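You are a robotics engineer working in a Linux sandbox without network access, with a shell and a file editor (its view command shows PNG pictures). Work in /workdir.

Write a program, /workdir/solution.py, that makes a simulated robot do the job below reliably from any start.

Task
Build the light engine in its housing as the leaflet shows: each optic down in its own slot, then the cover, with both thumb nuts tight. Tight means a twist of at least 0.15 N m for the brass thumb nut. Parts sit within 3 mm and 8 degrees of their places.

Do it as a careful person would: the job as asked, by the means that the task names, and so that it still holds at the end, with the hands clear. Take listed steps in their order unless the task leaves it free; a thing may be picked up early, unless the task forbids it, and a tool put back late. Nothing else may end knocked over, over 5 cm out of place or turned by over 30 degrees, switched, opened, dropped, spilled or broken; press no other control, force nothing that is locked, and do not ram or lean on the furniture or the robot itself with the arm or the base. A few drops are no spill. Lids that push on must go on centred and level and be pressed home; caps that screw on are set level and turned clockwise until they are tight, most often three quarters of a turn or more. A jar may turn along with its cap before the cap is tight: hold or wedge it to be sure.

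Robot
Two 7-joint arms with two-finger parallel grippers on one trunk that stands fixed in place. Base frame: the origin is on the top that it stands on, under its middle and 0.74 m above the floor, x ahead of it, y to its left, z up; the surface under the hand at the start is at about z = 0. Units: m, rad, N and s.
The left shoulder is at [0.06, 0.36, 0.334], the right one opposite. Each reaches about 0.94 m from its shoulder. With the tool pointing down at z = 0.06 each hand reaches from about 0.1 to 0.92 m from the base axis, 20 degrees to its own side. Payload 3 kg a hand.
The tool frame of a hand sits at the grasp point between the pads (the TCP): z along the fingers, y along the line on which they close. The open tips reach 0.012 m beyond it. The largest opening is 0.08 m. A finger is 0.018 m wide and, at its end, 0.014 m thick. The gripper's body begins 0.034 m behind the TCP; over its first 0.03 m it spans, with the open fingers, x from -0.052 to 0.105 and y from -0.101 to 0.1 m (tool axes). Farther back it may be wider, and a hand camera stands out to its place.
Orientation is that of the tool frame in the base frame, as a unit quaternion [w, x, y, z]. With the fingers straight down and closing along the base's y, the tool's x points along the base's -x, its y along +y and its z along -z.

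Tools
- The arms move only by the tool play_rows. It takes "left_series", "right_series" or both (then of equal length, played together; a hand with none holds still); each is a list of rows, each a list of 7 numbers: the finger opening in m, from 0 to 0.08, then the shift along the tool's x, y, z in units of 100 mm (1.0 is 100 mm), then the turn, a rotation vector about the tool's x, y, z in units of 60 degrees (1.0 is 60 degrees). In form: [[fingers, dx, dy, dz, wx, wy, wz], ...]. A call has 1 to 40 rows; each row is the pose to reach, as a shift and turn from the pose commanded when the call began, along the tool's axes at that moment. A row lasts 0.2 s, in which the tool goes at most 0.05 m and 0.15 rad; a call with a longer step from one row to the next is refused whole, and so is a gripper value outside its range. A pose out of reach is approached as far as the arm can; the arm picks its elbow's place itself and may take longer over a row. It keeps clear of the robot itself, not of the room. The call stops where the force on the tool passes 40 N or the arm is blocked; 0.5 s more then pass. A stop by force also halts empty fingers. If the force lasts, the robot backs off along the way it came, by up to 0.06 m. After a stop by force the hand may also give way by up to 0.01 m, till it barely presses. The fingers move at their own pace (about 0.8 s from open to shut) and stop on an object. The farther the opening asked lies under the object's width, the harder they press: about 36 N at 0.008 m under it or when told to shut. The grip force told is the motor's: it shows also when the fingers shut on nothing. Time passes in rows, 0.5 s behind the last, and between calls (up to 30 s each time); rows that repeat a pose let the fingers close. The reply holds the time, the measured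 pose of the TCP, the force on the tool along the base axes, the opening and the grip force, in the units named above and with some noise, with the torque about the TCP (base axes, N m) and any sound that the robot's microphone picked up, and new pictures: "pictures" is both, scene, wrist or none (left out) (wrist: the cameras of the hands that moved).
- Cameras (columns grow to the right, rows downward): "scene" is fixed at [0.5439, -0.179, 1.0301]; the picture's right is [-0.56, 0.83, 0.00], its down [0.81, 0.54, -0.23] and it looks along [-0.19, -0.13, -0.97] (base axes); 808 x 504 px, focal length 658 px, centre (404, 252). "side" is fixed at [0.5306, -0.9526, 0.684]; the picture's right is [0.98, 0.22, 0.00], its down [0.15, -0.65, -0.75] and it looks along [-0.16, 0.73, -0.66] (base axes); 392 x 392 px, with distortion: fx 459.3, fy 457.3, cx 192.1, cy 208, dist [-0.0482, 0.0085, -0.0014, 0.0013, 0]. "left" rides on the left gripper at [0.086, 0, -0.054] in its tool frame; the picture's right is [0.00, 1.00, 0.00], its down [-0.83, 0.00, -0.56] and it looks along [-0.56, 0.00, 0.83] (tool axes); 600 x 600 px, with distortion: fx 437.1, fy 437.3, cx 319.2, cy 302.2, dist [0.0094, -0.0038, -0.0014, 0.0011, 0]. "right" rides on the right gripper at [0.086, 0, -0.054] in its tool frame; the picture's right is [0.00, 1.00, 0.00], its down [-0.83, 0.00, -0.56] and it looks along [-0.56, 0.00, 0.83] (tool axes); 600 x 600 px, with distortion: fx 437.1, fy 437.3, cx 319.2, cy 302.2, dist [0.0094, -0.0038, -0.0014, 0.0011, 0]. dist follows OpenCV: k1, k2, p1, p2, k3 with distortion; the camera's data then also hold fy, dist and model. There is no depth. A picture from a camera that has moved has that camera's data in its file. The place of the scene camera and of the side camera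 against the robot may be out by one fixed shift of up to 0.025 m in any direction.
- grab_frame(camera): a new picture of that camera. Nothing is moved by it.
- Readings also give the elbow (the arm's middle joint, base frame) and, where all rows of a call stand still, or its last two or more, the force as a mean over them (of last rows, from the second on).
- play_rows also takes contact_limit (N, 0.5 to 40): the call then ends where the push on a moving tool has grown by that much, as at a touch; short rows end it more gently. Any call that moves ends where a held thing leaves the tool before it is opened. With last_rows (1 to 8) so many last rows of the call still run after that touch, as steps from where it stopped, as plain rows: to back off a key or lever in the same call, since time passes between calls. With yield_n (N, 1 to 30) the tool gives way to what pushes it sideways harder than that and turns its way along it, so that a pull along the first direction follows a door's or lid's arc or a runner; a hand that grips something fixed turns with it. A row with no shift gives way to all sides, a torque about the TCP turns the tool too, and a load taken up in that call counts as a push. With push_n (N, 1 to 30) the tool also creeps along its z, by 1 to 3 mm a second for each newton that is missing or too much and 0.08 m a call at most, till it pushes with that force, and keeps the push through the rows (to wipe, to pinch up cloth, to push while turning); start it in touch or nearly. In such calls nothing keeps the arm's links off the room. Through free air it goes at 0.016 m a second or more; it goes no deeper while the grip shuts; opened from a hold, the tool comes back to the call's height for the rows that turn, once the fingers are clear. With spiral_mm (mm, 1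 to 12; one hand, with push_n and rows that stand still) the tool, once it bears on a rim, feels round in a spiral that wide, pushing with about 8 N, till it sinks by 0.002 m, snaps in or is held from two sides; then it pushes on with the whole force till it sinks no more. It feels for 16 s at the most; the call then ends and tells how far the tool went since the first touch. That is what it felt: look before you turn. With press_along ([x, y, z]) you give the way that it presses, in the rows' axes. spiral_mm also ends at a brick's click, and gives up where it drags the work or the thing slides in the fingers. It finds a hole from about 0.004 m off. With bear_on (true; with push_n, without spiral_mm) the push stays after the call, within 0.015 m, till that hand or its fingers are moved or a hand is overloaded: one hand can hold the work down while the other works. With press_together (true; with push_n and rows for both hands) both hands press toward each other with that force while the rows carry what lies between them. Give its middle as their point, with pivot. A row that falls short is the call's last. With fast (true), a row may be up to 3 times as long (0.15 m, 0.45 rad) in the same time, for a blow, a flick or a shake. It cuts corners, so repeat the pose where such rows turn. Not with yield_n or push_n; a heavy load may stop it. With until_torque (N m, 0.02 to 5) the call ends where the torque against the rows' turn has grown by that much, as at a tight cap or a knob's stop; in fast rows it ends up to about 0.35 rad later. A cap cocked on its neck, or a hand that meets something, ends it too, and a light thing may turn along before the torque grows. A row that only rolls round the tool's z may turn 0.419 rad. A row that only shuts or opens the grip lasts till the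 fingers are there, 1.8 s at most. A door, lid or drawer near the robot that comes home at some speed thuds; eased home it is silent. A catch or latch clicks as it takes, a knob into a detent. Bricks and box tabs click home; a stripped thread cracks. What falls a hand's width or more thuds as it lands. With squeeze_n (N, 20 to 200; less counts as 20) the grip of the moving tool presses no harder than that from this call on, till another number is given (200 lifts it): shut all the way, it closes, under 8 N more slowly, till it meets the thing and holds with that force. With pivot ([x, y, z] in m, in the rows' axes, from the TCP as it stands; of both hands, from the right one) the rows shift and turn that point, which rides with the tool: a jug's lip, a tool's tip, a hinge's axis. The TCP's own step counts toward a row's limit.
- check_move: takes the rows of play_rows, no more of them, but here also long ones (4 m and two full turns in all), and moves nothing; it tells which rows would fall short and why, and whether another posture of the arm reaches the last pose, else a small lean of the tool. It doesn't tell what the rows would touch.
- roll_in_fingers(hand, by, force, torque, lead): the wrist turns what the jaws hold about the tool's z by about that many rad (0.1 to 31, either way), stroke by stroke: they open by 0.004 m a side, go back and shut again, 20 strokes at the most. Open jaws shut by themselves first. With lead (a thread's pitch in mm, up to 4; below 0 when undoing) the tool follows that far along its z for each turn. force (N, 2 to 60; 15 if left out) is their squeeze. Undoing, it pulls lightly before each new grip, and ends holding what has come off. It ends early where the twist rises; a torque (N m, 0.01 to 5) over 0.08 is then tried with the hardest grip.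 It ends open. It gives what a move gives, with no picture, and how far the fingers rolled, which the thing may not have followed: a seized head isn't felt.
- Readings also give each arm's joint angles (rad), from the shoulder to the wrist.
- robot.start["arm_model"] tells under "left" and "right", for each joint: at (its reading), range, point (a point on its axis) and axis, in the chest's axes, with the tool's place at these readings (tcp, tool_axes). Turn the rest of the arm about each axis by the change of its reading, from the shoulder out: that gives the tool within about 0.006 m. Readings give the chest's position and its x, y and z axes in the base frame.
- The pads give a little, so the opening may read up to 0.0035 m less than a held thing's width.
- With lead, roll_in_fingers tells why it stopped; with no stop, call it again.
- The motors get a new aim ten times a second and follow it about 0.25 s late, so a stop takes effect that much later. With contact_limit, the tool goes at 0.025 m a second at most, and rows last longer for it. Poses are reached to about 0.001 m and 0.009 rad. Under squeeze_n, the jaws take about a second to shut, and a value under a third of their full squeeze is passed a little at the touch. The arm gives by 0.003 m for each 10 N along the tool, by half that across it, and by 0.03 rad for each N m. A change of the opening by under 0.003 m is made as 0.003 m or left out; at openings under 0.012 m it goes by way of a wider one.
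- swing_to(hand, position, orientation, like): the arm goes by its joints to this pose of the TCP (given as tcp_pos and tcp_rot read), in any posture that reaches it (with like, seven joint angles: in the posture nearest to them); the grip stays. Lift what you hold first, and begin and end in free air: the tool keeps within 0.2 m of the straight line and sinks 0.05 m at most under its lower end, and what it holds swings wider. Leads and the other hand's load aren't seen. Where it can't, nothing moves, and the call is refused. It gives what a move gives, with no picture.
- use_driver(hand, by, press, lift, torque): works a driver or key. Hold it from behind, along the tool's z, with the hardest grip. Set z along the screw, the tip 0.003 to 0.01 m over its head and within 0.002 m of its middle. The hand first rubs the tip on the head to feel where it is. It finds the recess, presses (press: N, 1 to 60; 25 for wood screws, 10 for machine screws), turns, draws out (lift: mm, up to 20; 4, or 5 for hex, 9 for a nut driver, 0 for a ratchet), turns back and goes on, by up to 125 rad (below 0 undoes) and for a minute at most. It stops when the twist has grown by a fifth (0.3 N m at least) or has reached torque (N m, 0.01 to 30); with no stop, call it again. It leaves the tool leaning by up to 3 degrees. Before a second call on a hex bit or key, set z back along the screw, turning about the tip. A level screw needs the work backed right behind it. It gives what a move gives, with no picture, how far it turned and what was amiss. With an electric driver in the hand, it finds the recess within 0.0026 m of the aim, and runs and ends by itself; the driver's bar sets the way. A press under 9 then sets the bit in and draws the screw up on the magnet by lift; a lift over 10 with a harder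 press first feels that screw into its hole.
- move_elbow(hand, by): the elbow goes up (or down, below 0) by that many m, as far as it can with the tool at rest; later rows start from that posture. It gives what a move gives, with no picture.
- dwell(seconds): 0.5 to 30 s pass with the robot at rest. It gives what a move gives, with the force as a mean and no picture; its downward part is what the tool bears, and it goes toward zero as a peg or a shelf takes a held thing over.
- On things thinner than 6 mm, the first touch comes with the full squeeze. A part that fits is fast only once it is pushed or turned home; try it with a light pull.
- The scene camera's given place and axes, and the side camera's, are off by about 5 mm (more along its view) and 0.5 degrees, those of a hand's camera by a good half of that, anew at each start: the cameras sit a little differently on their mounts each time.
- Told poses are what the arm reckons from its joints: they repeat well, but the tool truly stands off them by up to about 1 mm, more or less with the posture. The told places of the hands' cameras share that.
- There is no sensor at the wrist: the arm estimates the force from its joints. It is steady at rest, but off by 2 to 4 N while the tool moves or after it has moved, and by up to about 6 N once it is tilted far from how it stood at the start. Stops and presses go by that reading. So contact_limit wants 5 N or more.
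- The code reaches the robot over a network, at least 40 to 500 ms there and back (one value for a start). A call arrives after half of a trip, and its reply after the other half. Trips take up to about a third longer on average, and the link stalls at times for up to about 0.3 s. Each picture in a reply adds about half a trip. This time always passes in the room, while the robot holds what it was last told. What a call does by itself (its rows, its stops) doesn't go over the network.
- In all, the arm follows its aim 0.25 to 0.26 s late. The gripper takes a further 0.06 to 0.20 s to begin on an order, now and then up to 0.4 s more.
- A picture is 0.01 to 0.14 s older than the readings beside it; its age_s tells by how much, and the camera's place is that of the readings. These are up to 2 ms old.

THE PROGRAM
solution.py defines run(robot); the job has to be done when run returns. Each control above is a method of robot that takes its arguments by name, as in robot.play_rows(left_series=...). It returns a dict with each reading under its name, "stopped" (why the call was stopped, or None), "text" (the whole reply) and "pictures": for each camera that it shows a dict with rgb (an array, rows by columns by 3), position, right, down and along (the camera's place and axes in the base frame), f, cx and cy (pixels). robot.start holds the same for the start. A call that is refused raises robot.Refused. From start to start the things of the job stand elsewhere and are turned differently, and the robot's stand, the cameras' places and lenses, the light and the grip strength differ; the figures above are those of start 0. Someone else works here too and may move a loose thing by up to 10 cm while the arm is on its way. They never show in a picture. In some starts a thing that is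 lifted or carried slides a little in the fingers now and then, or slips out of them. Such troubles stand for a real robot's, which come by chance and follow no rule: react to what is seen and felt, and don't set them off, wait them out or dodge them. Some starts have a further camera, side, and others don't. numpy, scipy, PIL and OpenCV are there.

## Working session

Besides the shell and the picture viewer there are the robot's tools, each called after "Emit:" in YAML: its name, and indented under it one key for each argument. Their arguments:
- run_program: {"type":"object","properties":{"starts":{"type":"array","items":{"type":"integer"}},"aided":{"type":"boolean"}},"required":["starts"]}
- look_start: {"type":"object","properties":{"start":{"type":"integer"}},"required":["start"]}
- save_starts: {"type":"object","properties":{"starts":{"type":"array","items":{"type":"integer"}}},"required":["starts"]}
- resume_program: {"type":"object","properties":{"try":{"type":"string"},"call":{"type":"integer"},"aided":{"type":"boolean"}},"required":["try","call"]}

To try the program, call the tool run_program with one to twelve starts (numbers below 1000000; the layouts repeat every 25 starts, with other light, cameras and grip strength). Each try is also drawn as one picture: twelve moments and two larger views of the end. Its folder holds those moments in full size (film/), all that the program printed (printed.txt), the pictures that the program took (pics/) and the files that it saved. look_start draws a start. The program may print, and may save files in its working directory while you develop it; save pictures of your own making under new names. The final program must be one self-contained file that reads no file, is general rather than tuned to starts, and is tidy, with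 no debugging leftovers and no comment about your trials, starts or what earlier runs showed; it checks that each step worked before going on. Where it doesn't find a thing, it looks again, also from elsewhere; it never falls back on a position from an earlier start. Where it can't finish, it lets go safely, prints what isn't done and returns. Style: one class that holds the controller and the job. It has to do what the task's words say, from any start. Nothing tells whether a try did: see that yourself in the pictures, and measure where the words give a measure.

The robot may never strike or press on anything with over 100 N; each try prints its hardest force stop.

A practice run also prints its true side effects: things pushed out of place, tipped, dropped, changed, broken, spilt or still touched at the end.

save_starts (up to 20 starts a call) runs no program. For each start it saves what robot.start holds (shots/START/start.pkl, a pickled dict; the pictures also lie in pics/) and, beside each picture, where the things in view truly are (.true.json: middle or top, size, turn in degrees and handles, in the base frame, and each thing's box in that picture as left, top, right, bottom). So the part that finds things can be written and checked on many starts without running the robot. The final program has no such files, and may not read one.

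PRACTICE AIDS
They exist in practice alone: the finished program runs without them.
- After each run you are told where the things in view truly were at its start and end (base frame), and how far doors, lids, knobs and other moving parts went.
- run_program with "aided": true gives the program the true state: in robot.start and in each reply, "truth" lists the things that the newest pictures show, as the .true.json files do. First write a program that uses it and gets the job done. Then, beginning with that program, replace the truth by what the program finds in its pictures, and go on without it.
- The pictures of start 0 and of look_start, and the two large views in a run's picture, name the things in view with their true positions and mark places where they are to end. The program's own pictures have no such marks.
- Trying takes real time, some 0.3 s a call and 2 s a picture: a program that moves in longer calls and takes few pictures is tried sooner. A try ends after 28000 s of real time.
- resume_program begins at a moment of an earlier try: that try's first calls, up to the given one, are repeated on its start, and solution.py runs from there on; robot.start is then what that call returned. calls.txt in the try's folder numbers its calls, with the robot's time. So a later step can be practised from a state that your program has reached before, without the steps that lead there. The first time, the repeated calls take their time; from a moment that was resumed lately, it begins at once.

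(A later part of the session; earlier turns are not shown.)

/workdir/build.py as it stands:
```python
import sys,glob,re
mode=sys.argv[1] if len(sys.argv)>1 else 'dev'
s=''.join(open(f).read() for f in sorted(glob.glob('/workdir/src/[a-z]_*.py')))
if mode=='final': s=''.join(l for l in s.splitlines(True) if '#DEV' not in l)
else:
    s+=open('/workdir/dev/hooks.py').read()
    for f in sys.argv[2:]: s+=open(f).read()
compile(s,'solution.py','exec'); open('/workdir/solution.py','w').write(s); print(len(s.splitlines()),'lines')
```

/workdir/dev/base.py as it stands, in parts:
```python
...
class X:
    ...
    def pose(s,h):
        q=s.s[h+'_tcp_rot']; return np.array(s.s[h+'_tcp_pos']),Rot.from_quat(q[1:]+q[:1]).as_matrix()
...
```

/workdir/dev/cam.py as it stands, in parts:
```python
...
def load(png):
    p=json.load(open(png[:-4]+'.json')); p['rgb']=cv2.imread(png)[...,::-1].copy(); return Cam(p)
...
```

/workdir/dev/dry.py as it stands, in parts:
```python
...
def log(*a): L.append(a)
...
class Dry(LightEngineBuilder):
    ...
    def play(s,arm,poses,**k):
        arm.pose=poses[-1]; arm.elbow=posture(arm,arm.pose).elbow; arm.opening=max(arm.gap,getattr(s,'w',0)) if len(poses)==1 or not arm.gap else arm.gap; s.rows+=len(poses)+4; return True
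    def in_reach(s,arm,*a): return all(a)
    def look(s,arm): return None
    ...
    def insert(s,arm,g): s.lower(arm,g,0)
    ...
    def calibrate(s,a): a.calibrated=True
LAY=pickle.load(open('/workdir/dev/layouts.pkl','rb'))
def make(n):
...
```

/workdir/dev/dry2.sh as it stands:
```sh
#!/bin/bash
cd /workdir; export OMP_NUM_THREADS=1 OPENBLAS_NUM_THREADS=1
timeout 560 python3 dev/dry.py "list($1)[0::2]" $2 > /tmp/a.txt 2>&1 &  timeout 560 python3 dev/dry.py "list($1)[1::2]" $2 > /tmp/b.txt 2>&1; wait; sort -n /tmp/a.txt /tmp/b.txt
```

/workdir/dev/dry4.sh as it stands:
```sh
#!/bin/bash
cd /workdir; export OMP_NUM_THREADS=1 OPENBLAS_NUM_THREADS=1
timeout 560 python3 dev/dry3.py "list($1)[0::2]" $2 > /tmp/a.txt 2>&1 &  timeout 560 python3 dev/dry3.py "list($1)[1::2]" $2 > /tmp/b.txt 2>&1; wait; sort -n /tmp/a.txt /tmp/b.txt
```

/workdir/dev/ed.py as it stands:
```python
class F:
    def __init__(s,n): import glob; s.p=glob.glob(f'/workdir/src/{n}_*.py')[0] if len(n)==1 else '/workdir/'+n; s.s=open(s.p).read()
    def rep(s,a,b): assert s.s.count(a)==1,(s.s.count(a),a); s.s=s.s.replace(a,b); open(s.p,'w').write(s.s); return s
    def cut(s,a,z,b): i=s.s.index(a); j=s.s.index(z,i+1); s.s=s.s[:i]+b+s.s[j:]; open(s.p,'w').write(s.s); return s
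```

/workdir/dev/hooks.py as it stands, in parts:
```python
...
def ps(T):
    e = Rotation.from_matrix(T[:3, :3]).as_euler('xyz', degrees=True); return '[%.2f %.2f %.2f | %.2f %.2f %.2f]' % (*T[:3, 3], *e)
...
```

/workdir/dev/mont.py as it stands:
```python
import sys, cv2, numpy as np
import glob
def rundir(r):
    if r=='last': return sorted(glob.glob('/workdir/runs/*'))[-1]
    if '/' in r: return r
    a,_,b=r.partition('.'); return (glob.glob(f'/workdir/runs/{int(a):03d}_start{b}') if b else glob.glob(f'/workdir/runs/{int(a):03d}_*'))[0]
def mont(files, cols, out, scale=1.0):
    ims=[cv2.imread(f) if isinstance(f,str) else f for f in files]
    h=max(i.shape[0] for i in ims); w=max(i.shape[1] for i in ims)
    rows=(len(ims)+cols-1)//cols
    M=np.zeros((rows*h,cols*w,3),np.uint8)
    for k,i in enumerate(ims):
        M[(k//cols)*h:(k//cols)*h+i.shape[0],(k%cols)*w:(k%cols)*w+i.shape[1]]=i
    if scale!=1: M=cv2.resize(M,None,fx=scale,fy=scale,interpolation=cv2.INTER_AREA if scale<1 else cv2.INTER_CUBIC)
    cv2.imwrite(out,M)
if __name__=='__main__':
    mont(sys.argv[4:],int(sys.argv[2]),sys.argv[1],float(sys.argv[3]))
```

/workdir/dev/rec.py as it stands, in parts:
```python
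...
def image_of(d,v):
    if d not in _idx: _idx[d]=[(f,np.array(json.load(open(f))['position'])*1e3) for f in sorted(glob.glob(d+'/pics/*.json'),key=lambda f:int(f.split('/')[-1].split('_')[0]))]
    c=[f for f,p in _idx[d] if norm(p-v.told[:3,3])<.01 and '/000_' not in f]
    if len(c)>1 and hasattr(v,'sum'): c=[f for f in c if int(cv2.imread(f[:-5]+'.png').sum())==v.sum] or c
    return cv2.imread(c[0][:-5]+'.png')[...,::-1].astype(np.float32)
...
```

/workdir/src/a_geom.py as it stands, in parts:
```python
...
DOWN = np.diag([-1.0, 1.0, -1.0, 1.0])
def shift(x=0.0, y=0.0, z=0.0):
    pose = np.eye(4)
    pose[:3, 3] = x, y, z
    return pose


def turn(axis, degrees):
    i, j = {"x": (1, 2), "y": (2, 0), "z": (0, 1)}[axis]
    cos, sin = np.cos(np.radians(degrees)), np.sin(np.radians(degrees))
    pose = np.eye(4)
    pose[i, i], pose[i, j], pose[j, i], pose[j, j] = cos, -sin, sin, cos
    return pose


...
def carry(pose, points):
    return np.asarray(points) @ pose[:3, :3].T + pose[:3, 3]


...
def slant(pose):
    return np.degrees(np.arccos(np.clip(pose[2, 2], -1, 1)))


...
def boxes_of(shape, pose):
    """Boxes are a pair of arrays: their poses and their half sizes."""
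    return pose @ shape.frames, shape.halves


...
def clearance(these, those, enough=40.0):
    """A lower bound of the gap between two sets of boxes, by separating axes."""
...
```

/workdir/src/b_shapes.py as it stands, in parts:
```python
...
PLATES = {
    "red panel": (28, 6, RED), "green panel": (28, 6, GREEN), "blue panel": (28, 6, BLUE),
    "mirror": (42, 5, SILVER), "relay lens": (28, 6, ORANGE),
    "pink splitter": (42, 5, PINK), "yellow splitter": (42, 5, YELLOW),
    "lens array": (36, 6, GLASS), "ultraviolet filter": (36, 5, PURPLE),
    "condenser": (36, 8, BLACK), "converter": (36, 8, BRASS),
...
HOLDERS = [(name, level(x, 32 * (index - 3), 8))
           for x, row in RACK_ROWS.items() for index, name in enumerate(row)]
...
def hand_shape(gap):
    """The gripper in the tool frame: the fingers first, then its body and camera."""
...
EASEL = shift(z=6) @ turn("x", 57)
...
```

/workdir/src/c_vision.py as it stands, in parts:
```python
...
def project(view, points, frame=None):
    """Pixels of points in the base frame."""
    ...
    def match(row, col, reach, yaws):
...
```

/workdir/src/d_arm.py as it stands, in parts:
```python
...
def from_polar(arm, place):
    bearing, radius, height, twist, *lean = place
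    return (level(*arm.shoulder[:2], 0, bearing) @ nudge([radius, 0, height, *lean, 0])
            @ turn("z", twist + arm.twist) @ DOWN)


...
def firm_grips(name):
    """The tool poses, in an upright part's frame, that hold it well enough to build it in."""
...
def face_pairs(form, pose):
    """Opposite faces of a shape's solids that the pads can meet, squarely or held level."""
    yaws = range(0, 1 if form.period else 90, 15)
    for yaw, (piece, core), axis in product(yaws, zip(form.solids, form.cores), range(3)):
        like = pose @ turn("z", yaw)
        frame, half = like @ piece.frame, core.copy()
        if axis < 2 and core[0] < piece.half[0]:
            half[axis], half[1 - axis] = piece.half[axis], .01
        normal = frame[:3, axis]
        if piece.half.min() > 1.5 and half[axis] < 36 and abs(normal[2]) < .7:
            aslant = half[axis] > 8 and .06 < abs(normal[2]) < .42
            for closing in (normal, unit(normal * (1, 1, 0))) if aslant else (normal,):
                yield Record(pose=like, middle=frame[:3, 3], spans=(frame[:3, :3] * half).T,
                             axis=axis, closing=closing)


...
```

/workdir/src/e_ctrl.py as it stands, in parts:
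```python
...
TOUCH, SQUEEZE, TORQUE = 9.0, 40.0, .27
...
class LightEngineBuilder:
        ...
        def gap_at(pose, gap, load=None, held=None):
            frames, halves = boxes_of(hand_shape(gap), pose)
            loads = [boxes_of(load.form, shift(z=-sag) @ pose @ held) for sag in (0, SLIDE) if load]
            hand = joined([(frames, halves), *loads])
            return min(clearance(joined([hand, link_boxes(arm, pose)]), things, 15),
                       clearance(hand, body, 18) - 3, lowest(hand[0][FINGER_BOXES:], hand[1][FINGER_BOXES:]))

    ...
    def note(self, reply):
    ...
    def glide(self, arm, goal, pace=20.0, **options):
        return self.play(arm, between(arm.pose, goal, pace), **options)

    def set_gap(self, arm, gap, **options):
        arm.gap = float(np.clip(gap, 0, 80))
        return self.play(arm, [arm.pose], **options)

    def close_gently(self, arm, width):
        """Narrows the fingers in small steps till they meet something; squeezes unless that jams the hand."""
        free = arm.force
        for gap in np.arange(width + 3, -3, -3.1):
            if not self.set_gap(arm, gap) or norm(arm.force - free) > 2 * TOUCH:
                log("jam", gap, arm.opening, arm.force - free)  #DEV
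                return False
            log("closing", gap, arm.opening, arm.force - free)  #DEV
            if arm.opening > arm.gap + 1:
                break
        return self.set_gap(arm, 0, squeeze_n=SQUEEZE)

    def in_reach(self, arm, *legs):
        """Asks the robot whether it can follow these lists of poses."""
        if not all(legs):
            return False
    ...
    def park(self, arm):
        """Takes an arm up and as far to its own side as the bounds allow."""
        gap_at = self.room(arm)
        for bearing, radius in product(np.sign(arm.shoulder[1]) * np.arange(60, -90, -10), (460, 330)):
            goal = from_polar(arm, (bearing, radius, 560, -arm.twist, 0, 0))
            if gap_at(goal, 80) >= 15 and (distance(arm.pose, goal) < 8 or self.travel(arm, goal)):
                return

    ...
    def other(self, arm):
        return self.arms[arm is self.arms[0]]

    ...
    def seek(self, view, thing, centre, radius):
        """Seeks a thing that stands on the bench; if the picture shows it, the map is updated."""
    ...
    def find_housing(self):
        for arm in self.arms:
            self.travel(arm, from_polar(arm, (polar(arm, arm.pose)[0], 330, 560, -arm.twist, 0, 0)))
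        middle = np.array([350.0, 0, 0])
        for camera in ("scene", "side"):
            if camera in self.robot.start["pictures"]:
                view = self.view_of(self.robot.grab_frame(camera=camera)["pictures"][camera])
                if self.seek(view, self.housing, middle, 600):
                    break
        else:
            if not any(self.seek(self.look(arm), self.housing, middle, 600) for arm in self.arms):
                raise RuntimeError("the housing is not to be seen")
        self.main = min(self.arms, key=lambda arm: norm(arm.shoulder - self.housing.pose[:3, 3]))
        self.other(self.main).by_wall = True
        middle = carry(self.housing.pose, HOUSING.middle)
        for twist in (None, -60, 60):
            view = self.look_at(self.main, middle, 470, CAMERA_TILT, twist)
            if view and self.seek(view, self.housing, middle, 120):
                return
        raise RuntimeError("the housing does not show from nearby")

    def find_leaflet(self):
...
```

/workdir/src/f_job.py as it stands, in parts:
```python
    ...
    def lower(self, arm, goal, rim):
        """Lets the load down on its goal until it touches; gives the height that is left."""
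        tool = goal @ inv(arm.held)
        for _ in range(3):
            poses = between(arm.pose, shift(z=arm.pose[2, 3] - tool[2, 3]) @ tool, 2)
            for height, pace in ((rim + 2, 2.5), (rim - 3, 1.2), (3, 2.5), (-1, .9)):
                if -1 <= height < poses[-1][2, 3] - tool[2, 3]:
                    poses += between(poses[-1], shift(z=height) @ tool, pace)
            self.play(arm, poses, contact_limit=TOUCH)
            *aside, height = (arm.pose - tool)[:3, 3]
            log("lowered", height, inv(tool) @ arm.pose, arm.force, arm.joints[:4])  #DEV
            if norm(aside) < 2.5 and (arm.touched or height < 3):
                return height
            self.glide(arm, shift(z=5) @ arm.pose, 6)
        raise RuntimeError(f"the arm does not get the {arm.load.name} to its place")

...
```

```bash
cd /workdir && cat > /tmp/e3.py <<'EOF'
import sys; sys.path.insert(0,'/workdir/dev')
from ed import F
e=F('e')
e.cut('''    def set_gap(self, arm, gap, **options):''','''    def in_reach(''','''    def set_gap(self, arm, gap, **options):
        arm.gap = float(np.clip(gap, 0, 80))
        self.play(arm, [arm.pose], **options)

    def close_gently(self, arm, width):
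        """Narrows the fingers in small steps till they meet something; squeezes unless that jams the hand."""
        free = arm.force
        for gap in np.arange(width + 1.2, -3, -3.2):
            self.set_gap(arm, gap)
            log("closing", gap, arm.opening, arm.force - free)  #DEV
            if arm.touched or norm(arm.force - free) > 2 * TOUCH:
                log("jam", gap, arm.opening, arm.force - free)  #DEV
                return False
            if arm.opening > arm.gap + 1:
                break
        self.set_gap(arm, 0, squeeze_n=SQUEEZE)
        return not arm.touched

''')
e.cut('''        for bearing, radius in product(np.sign''','''            if gap_at(goal, 80) >= 15 and (dist''','''        for outward in range(60, -90, -10):
            bearing, radius = np.sign(arm.shoulder[1]) * outward, 460 if outward > 0 else 330
            goal = from_polar(arm, (bearing, radius, 560, -arm.twist, 0, 0))
''')
e.rep('''            if view and self.seek(view, self.housing, middle, 120):
                return
''','''            if view and self.seek(view, self.housing, middle, 120):
                self.park(self.other(self.main))
                return
''')
F('f').rep("(arm.touched or height < 3)","(arm.touched or height < 5)")
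F('d').rep("if piece.half.min() > 1.5 and half[axis] < 36 and abs(normal[2]) < .7:","""if piece.outline == "plain" and piece.half.min() > 1.5 and half[axis] < 30 and abs(normal[2]) < .7:""")
EOF
python3 /tmp/e3.py; dev/dry2.sh "range(25)" 0,15,16,17,18 | cut -c1-150;  bash dev/dry4.sh "[7,18,28,37]" | cut -c1-150
```

```text
0 27s prism>:31 objec>:15 nut>:41
1 2s prism*:35 objec*:28 nut*:37
2 2s prism:51 objec:58 nut*:14 nut*:39
3 2s objec*:5 cover*:14 nut*:16
4 2s prism*:22 objec*:41 cover*:6 nut*:10 nut*:27
5 2s prism*:25 objec*:19 nut*:30
6 3s nut*:10 nut*:27
7 2s objec*:19 cover*:22 nut*:41
8 10s prism*:27 objec>*:15 objec*:54 nut*:20 nut*:28
9 3s prism*:22 objec*:26 cover*:7 nut*:48
10 9s objec>:25 nut*:10
11 9s objec>:36 objec*:43 nut*:21
12 9s prism*:41 objec>:41 objec*:39 cover*:27 nut*:12 nut*:29
13 19s objec>:30 objec*:28 cover>:88 nut>:51
14 9s prism*:43 objec*:34 nut>:72 nut*:21
15 2s prism*:22 objec*:10 cover*:17 nut*:13 nut*:27
16 16s objec*:5 cover*:6 nut*:11 nut>*:17
17 13s objec*:34 cover*:24 nut>:51
18 15s objec>:65 objec*:11 cover*:7 nut*:10 nut>*:28
19 9s objec>:28 cover*:21
20 20s prism*:23 objec>:25 nut>:17
21 8s objec>:59 objec*:10 cover*:9 nut*:15
22 12s objec*:6 cover*:13 nut*:10 nut>*:31
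23 2s objec*:9 cover*:7 nut*:11
24 3s prism*:22 objec*:12 cover*:16
7 4s objec s90 z19: >13(16,62,w5):38 in:33
18 4s objec s90 z19: >0(50,40,w5):57 in:24
28 11s objec s165 z25: >90(28,47,w44):30 >0(60,30,w44):44 in:36
37 0s objec s0 z20: in:36
```

```bash
cd /workdir && cat > dev/x21.py <<'EOF'
# how the force behaves when the cover's handle is pinched end to end
def DEV_MAIN(b):
    a = b.arms[1]; a.gap = 80
    b.note(b.robot.dwell(seconds=.5)); base = a.pose.copy(); print(ps(a.pose), a.opening, a.force)
    for dz, gentle in ((0, 1), (0, 0), (1.5, 1), (1.5, 0), (3, 1), (3, 0)):
        b.set_gap(a, 80); b.glide(a, shift(z=dz + 3) @ base, 2); b.glide(a, shift(z=dz) @ base, 1, contact_limit=9); f = a.force
        if gentle: b.close_gently(a, 70)
        else: b.set_gap(a, 0, squeeze_n=SQUEEZE)
        print(dz, gentle, round(a.pose[2, 3], 1), f, a.force, round(a.opening, 1), a.touched)
    b.set_gap(a, 80); b.glide(a, shift(z=40) @ base, 5)
EOF
python3 build.py dev dev/x21.py
```

```text
2069 lines
```

Emit:
resume_program:
  try: "043_start63"
  call: 566

```text
start 63: the program ran to its end; ended at 1024 s after 33 calls; force stops 0; side effects: none; picture: runs/048_start63/film.png
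truly, at the start (base frame, m): ultraviolet filter middle [0.562, -0.328, 0.027], turned -59.0 degrees; lens array middle [0.48, -0.378, 0.027], turned -59.0 degrees; lens array middle [0.541, -0.417, 0.027], turned -59.0 degrees; polarising converter middle [0.623, -0.368, 0.027], turned -59.0 degrees; condenser middle [0.459, -0.467, 0.027], turned -59.0 degrees; yellow colour splitter middle [0.514, -0.434, 0.027], turned -59.0 degrees; pink colour splitter middle [0.507, -0.361, 0.027], turned -59.0 degrees; fold mirror middle [0.425, -0.411, 0.027], turned -59.0 degrees; fold mirror middle [0.596, -0.384, 0.027], turned -59.0 degrees; fold mirror middle [0.589, -0.311, 0.027], turned -59.0 degrees; relay lens middle [0.534, -0.344, 0.027], turned -59.0 degrees; blue picture panel middle [0.569, -0.401, 0.034], turned -59.0 degrees; green picture panel middle [0.452, -0.394, 0.034], turned -59.0 degrees; red picture panel middle [0.486, -0.451, 0.034], turned -59.0 degrees; cross prism middle [0.45, -0.115, 0.017], turned -63.0 degrees; flanged objective middle [0.056, 0.098, 0.02], turned -177.0 degrees
truly, at the end (base frame, m): ultraviolet filter middle [0.244, -0.065, 0.031], turned 45.0 degrees; lens array middle [0.261, -0.082, 0.031], turned 45.0 degrees; lens array middle [0.277, -0.098, 0.031], turned 45.0 degrees; polarising converter middle [0.295, -0.115, 0.031], turned 45.0 degrees; condenser middle [0.313, -0.133, 0.031], turned 45.0 degrees; yellow colour splitter middle [0.344, -0.165, 0.031], turned -90.0 degrees; pink colour splitter middle [0.381, -0.202, 0.031], turned -90.0 degrees; fold mirror middle [0.295, -0.212, 0.031], turned 90.0 degrees; fold mirror middle [0.418, -0.239, 0.031], turned -90.0 degrees; fold mirror middle [0.37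, -0.287, 0.031], turned 0.0 degrees; relay lens middle [0.395, -0.263, 0.031], turned -45.0 degrees; blue picture panel middle [0.316, -0.233, 0.038], turned 45.0 degrees; green picture panel middle [0.35, -0.232, 0.038], turned -45.0 degrees; red picture panel middle [0.35, -0.266, 0.038], turned 45.0 degrees; cross prism middle [0.333, -0.25, 0.029], turned -45.0 degrees; flanged objective middle [0.296, -0.287, 0.032], turned -45.0 degrees
[126.90 -26.90 18.60 | -179.74 15.27 -37.64] 80.10000000000001 [ 0.1 -1.3  0.2]
0 1 19.3 [ 0.2 -1.1  0.2] [ 0.1 -0.8 -0.2] 69.5 False
0 0 18.8 [ 0.5 -0.6 -0.1] [ 0.1 -1.   0. ] 69.5 False
1.5 1 20.3 [ 0.8 -1.5  0.7] [-0.3 -2.8  3.3] 69.3 False
1.5 0 20.2 [ 0.7 -1.6  0.8] [ 0.6 -1.9  1.4] 69.3 False
3 1 21.0 [ 0.3 -0.3  1.3] [ 0.9 -1.   0.8] 69.3 False
3 0 21.8 [ 0.1 -1.   1.1] [ 0.4 -2.   3.3] 69.3 False
```

```bash
cd /workdir && sed -i 's/for dz, gentle in .*/for dz, gentle in ((None, 0), (-1, 1), (-1, 0), (-2, 1), (-2, 0), (-3.5, 1), (-3.5, 0)):/; s/^        b.set_gap(a, 80); b.glide(a, shift(z=dz + 3)\(.*\); f = a.force/        if dz is not None: b.set_gap(a, 80); b.glide(a, shift(z=3)\1\n        f = a.force; z = a.pose[2, 3]/; s/print(dz, gentle, /print(dz, gentle, round(z, 1), /' dev/x21.py && cat dev/x21.py && python3 build.py dev dev/x21.py
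```

```text
# how the force behaves when the cover's handle is pinched end to end
def DEV_MAIN(b):
    a = b.arms[1]; a.gap = 80
    b.note(b.robot.dwell(seconds=.5)); base = a.pose.copy(); print(ps(a.pose), a.opening, a.force)
    for dz, gentle in ((None, 0), (-1, 1), (-1, 0), (-2, 1), (-2, 0), (-3.5, 1), (-3.5, 0)):
        if dz is not None: b.set_gap(a, 80); b.glide(a, shift(z=3) @ base, 2); b.glide(a, shift(z=dz) @ base, 1, contact_limit=9)
        f = a.force; z = a.pose[2, 3]
        if gentle: b.close_gently(a, 70)
        else: b.set_gap(a, 0, squeeze_n=SQUEEZE)
        print(dz, gentle, round(z, 1), round(a.pose[2, 3], 1), f, a.force, round(a.opening, 1), a.touched)
    b.set_gap(a, 80); b.glide(a, shift(z=40) @ base, 5)
2070 lines
```

Emit:
resume_program:
  try: "043_start63"
  call: 566

```text
start 63: the program ran to its end; ended at 1025 s after 32 calls; force stops 2, the hardest at 48 N; side effects: none; picture: runs/049_start63/film.png
truly, at the start (base frame, m): ultraviolet filter middle [0.562, -0.328, 0.027], turned -59.0 degrees; lens array middle [0.48, -0.378, 0.027], turned -59.0 degrees; lens array middle [0.541, -0.417, 0.027], turned -59.0 degrees; polarising converter middle [0.623, -0.368, 0.027], turned -59.0 degrees; condenser middle [0.459, -0.467, 0.027], turned -59.0 degrees; yellow colour splitter middle [0.514, -0.434, 0.027], turned -59.0 degrees; pink colour splitter middle [0.507, -0.361, 0.027], turned -59.0 degrees; fold mirror middle [0.425, -0.411, 0.027], turned -59.0 degrees; fold mirror middle [0.596, -0.384, 0.027], turned -59.0 degrees; fold mirror middle [0.589, -0.311, 0.027], turned -59.0 degrees; relay lens middle [0.534, -0.344, 0.027], turned -59.0 degrees; blue picture panel middle [0.569, -0.401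, 0.034], turned -59.0 degrees; green picture panel middle [0.452, -0.394, 0.034], turned -59.0 degrees; red picture panel middle [0.486, -0.451, 0.034], turned -59.0 degrees; cross prism middle [0.45, -0.115, 0.017], turned -63.0 degrees; flanged objective middle [0.056, 0.098, 0.02], turned -177.0 degrees
truly, at the end (base frame, m): ultraviolet filter middle [0.244, -0.065, 0.031], turned 45.0 degrees; lens array middle [0.261, -0.082, 0.031], turned 45.0 degrees; lens array middle [0.277, -0.098, 0.031], turned 45.0 degrees; polarising converter middle [0.295, -0.115, 0.031], turned 45.0 degrees; condenser middle [0.313, -0.133, 0.031], turned 45.0 degrees; yellow colour splitter middle [0.344, -0.165, 0.031], turned -90.0 degrees; pink colour splitter middle [0.381, -0.202, 0.031], turned -90.0 degrees; fold mirror middle [0.295, -0.212, 0.031], turned 90.0 degrees; fold mirror middle [0.418, -0.239, 0.031], turned -90.0 degrees; fold mirror middle [0.37, -0.287, 0.031], turned 0.0 degrees; relay lens middle [0.395, -0.263, 0.031], turned -45.0 degrees; blue picture panel middle [0.316, -0.233, 0.038], turned 45.0 degrees; green picture panel middle [0.35, -0.232, 0.038], turned -45.0 degrees; red picture panel middle [0.35, -0.266, 0.038], turned 45.0 degrees; cross prism middle [0.333, -0.25, 0.029], turned -45.0 degrees; flanged objective middle [0.296, -0.287, 0.032], turned -45.0 degrees
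[126.90 -26.90 18.60 | -179.74 15.27 -37.64] 80.10000000000001 [ 0.1 -1.3  0.2]
None 0 18.6 18.2 [ 0.1 -1.3  0.2] [-2.3 -4.9 20.6] 69.5 False
-1 1 18.4 18.4 [0.9 0.6 1.6] [ 0.6 -0.4  0.3] 69.7 True
-1 0 18.5 18.3 [ 1.1 -0.7  3.5] [-0.2 -2.5  1.4] 69.3 False
-2 1 18.1 18.3 [ 0.8 -1.3  3.5] [ 1.6 -0.9  1.6] 69.5 False
-2 0 18.1 18.1 [ 0.3 -0.7  3.8] [ 0.  -0.8  1.3] 69.5 False
-3.5 1 18.0 18.2 [ 0.4 -1.5  4.3] [ 0.4 -4.3  8.7] 69.5 False
-3.5 0 18.2 18.3 [ 0.  -1.8  6.3] [ 0.5 -0.6  0.4] 80.1 True
```

```bash
cd /workdir && cat > /tmp/t4.py <<'EOF'
import glob,re,numpy as np
np.set_printoptions(precision=2,suppress=True)
for r in ('039','043','046'):
    A=[];C=[]
    for f in glob.glob(f'/workdir/runs/{r}_start*/log.txt'):
        for l in open(f):
            m=re.match(r'\d+ gripped (\S+) \[(.*?)\] \[(.*?) \| (.*?)\]',l)
            if m: A.append([float(m[1])]+list(map(float,(m[2]+' '+m[3]+' '+m[4]).split())))
    A=np.array(A); A=A[np.abs(A[:,4:7]).max(1)<3]
    print(r,len(A),A[:,4:].mean(0),A[:,4:].std(0),np.abs(A[:,4:]).max(0),'fz>6:',A[A[:,3]>6][:,[0,3,6]].tolist())
EOF
python3 /tmp/t4.py
```

```text
039 283 [-0.03 -0.1  -0.15 -0.   -0.01  0.01] [0.37 0.37 0.38 0.19 0.19 0.2 ] [1.16 1.26 1.7  0.62 0.69 0.52] fz>6: []
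043 278 [-0.04 -0.04 -0.17 -0.01 -0.01  0.  ] [0.37 0.35 0.39 0.19 0.18 0.19] [1.24 1.11 1.88 0.55 0.43 0.52] fz>6: [[69.5, 8.2, 0.91]]
046 279 [-0.04 -0.04 -0.09 -0.   -0.    0.01] [0.39 0.35 0.37 0.19 0.19 0.21] [1.   0.9  1.   0.53 0.51 0.49] fz>6: []
```

```bash
cd /workdir && cat > /tmp/e4.py <<'EOF'
import sys; sys.path.insert(0,'/workdir/dev')
from ed import F
d=F('d')
d.rep("half[axis] < 30 and","half[axis] < 36 and")
d.rep('''    return clearance(boxes_of(hand_shape(gap + 2), tool), boxes_of(form, pose)) > .9''','''    """Tells whether the fingers can close on a shape without their tips dragging over it."""
    return clearance(boxes_of(hand_shape(gap + 2), tool @ shift(z=1.1)), boxes_of(form, pose)) > .85''')
EOF
python3 /tmp/e4.py; python3 - <<'EOF'
import sys; sys.path.insert(0,'/workdir/dev')
from dry import *
for n in ('cover','red panel','objective','prism','mirror'):
    print(n,len(firm_grips(n)),sorted({(g.width,round(g.pose[2,3],1),round(slant(g.pose@DOWN))) for g in firm_grips(n)}))
EOF
dev/dry2.sh "range(25)" 0,1,15,16,17,18 | cut -c1-150 | grep -E "FAIL|cover>|Error|^2[34]";  bash dev/dry4.sh "range(41)" | cut -c1-150 | grep -E "FAIL|Error|nut|obj"
```

```text
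cover 50 [(10, np.float64(20.5), 0), (10, np.float64(22.5), 15), (10, np.float64(23.5), 30)]
red panel 60 [(4.4, np.float64(51.0), 0), (4.4, np.float64(53.0), 15), (4.4, np.float64(54.0), 30), (28, np.float64(29.0), 0), (28, np.float64(29.0), 15), (28, np.float64(29.0), 30)]
objective 20 [(33.5, np.float64(22.0), 0), (33.5, np.float64(22.0), 15), (33.5, np.float64(22.0), 30), (44, np.float64(32.0), 0), (44, np.float64(32.0), 15), (44, np.float64(32.0), 30)]
prism 20 [(26, np.float64(26.0), 0), (26, np.float64(26.0), 15), (26, np.float64(26.0), 30)]
mirror 60 [(5, np.float64(30.0), 0), (5, np.float64(30.0), 15), (5, np.float64(30.0), 30), (42, np.float64(29.0), 0), (42, np.float64(29.0), 15), (42, np.float64(29.0), 30)]
13 21s objec>:30 objec*:28 cover>:30 nut>:51
23 3s objec*:9 cover*:7 nut*:11
24 4s prism*:22 objec*:22 cover*:16
7 4s objec s90 z19: >13(16,62,w5):38 in:33
9 0s nut s0 z8: in*:6
18 4s objec s90 z19: >0(50,40,w5):57 in:24
20 0s nut s0 z8: in:5
21 1s nut s0 z8: in*:22
28 11s objec s165 z25: >90(28,47,w44):30 >0(60,30,w44):44 in:36
30 42s nut s0 z20: pink >0(0,0,w42):10 >0(0,0,w23):21 in:6
37 0s objec s0 z20: in:36
39 13s nut s171 z7: >103(50,18,w23)*:72 >13(28,49,w23):54 in:5
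40 0s nut s0 z8: in:6
```

```bash
cd /workdir; ls view | head -50
```

```text
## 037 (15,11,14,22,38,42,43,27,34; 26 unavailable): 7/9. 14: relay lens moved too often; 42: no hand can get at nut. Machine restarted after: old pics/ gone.
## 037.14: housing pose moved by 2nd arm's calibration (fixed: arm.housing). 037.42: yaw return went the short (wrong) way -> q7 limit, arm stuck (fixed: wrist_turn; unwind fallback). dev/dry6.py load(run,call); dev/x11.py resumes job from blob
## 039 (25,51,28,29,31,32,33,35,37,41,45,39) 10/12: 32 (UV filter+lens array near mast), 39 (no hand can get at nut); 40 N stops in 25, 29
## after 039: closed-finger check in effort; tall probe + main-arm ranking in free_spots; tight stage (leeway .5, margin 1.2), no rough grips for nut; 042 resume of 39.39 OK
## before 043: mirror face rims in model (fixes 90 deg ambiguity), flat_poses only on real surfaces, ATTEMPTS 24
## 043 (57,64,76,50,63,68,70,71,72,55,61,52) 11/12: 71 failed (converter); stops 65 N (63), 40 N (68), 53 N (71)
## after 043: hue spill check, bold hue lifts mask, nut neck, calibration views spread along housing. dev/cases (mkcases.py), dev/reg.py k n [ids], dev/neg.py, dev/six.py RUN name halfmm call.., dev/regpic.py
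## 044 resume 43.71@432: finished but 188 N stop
m1.png
m2.png
```

```bash
cd /workdir
ls shots/0 shots/0/pics; python3 -c "
import json,glob
for f in sorted(glob.glob('/workdir/shots/0/pics/*.true.json'))[:4]:
    d=json.load(open(f)); d=d if isinstance(d,list) else d.get('things',d)
    print(f,len(d))
    for t in d[:2]: print(t)
" | cut -c1-400; python3 build.py dev
```

```text
shots/0:
pics
start.pkl

shots/0/pics:
000_left.json
000_left.png
000_left.true.json
000_right.json
000_right.png
000_right.true.json
000_scene.json
000_scene.png
000_scene.true.json
000_side.json
000_side.png
000_side.true.json
/workdir/shots/0/pics/000_left.true.json 16
{'name': 'ultraviolet filter', 'centre': [0.593, -0.366, 0.027], 'size': [0.036, 0.005, 0.038], 'yaw': -55.0, 'tilt': 0, 'foot_top_z': [0.008, 0.046]}
{'name': 'lens array', 'centre': [0.514, -0.421, 0.027], 'size': [0.036, 0.006, 0.038], 'yaw': -55.0, 'tilt': 0, 'foot_top_z': [0.008, 0.046]}
/workdir/shots/0/pics/000_right.true.json 16
{'name': 'ultraviolet filter', 'centre': [0.593, -0.366, 0.027], 'size': [0.036, 0.005, 0.038], 'yaw': -55.0, 'tilt': 0, 'foot_top_z': [0.008, 0.046], 'box': [368, 291, 402, 326]}
{'name': 'lens array', 'centre': [0.514, -0.421, 0.027], 'size': [0.036, 0.006, 0.038], 'yaw': -55.0, 'tilt': 0, 'foot_top_z': [0.008, 0.046], 'box': [320, 227, 353, 262]}
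/workdir/shots/0/pics/000_scene.true.json 16
{'name': 'ultraviolet filter', 'centre': [0.593, -0.366, 0.027], 'size': [0.036, 0.005, 0.038], 'yaw': -55.0, 'tilt': 0, 'foot_top_z': [0.008, 0.046], 'box': [259, 362, 286, 367]}
{'name': 'lens array', 'centre': [0.514, -0.421, 0.027], 'size': [0.036, 0.006, 0.038], 'yaw': -55.0, 'tilt': 0, 'foot_top_z': [0.008, 0.046], 'box': [260, 299, 287, 307]}
/workdir/shots/0/pics/000_side.true.json 16
{'name': 'ultraviolet filter', 'centre': [0.593, -0.366, 0.027], 'size': [0.036, 0.005, 0.038], 'yaw': -55.0, 'tilt': 0, 'foot_top_z': [0.008, 0.046], 'box': [295, 268, 309, 293]}
{'name': 'lens array', 'centre': [0.514, -0.421, 0.027], 'size': [0.036, 0.006, 0.038], 'yaw': -55.0, 'tilt': 0, 'foot_top_z': [0.008, 0.046], 'box': [250, 283, 263, 309]}
2060 lines
```

```bash
cd /workdir && cat > /tmp/t5.py <<'EOF'
import sys; sys.path.insert(0,'/workdir/dev')
from rec import *
best=None
for r in ('46.53','46.54','46.56','46.60','46.67','46.69','46.73','46.59','46.58'):
    R=load(r); P=[e for e in R if e.op=='fit' and e.name=='leaflet'][-1]
    T=P.out@EASEL; c=carry(T,[(-210,297,0),(210,297,0),(210,0,0),(-210,0,0)])
    for e in R:
        for v in e.views:
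            if v.fx>500: continue
            loc=carry(inv(v.frame),c)
            if loc[:,2].min()<50: continue
            px=project(v,c).astype(np.float32)
            a,_=cv2.intersectConvexConvex(px,np.float32([[0,0],[600,0],[600,600],[0,600]]))
            sc=a*(a/max(cv2.contourArea(px),1))**2
            if best is None or sc>best[0]: best=(sc,e.dir,v,T)
sc,d,v,T=best; im=image_of(d,v)
X,Y=np.meshgrid(np.linspace(-210,210,1260),np.linspace(297,0,891))
px=project(v,carry(T,np.stack([X,Y,0*X],-1).reshape(-1,3))).reshape(891,1260,2).astype(np.float32)
cv2.imwrite('/workdir/view/m1.png',cv2.remap(im[...,::-1].astype(np.uint8),px[...,0],px[...,1],cv2.INTER_CUBIC)); print(sc,d)
EOF
python3 /tmp/t5.py; ls keep keep/* | head -60 | tr '\n' ' '
```

```text
89509.31877211356 /workdir/runs/046_start53
keep/hunt.py  keep: h hunt.py v1 v2 v3 v4  keep/h: 0.pkl 1.pkl 10.pkl 12.pkl 13.pkl 14.pkl 15.pkl 16.pkl 17.pkl 18.pkl 20.pkl 21.pkl 22.pkl 23.pkl 24.pkl 25.pkl 26.pkl 27.pkl 28.pkl 3.pkl 30.pkl 31.pkl 32.pkl 33.pkl 34.pkl 35.pkl 36.pkl 37.pkl 39.pkl 4.pkl 40.pkl 5.pkl 6.pkl 7.pkl 9.pkl good0.pkl good1.pkl good10.pkl good12.pkl good13.pkl good14.pkl good15.pkl good16.pkl good17.pkl good18.pkl good20.pkl good21.pkl good22.pkl good23.pkl 
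```

View /workdir/view/m1.png

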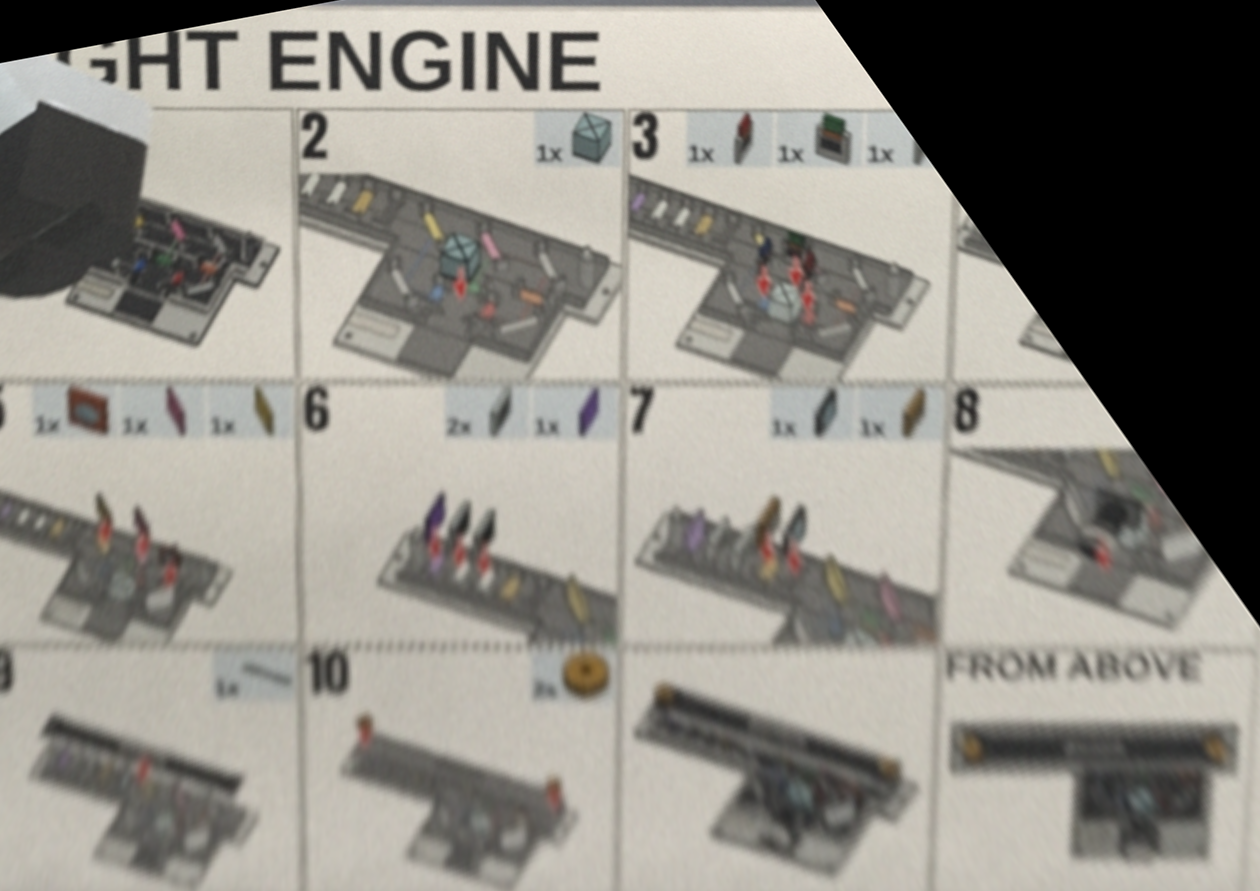

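```bash
cd /workdir && cat > /tmp/t6.py <<'EOF'
import sys; sys.path.insert(0,'/workdir/dev')
from rec import *
best={}
for d in sorted(glob.glob('/workdir/runs/04[36]_start*')):
    R=load(d[-11:].replace('_start','.')); gone=set()
    rack=None
    for e in R:
        if e.op=='fit' and e.name=='rack' and e.support>.8 and e.count>300:
            for v in e.views:
                for k,(name,home) in enumerate(HOLDERS):
                    if name in gone: continue
                    w,t,_=PLATES[name]
                    for s in (1,-1):
                        T=e.out@home@turn('z',90-90*s); c=carry(T,[(-w/2,-t/2,38),(w/2,-t/2,38),(w/2,-t/2,5),(-w/2,-t/2,5)])
                        cam=carry(inv(T),v.frame[:3,3]); px=project(v,c).astype(np.float32)
                        if cam[1]>-10 or px.min()<5 or px.max()>595 or px[:,1].min()<170: continue
                        a=cv2.contourArea(px)
                        if a>best.get((name,s),(0,))[0]: best[name,s]=(a,e.dir,v,T)
        if e.op=='fit' and e.name in PLATES: gone.add(e.name)
ims=[]
for name in PLATES:
    for s in (1,-1):
        if (name,s) not in best: ims.append(np.zeros((220,200,3),np.uint8)); continue
        a,d,v,T=best[name,s]; X,Z=np.meshgrid(np.linspace(-25,25,200),np.linspace(54,-1,220))
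        px=project(v,carry(T,np.stack([X,0*X-PLATES[name][1]/2,Z],-1).reshape(-1,3))).reshape(220,200,2).astype(np.float32)
        im=cv2.remap(image_of(d,v)[...,::-1].astype(np.uint8),px[...,0],px[...,1],cv2.INTER_CUBIC); cv2.putText(im,name[:12]+' %d'%s,(2,12),0,.45,(0,255,255),1); ims.append(im)
mont(ims,6,'/workdir/view/m1.png')
EOF
python3 /tmp/t6.py
```

```text
(no output)
```

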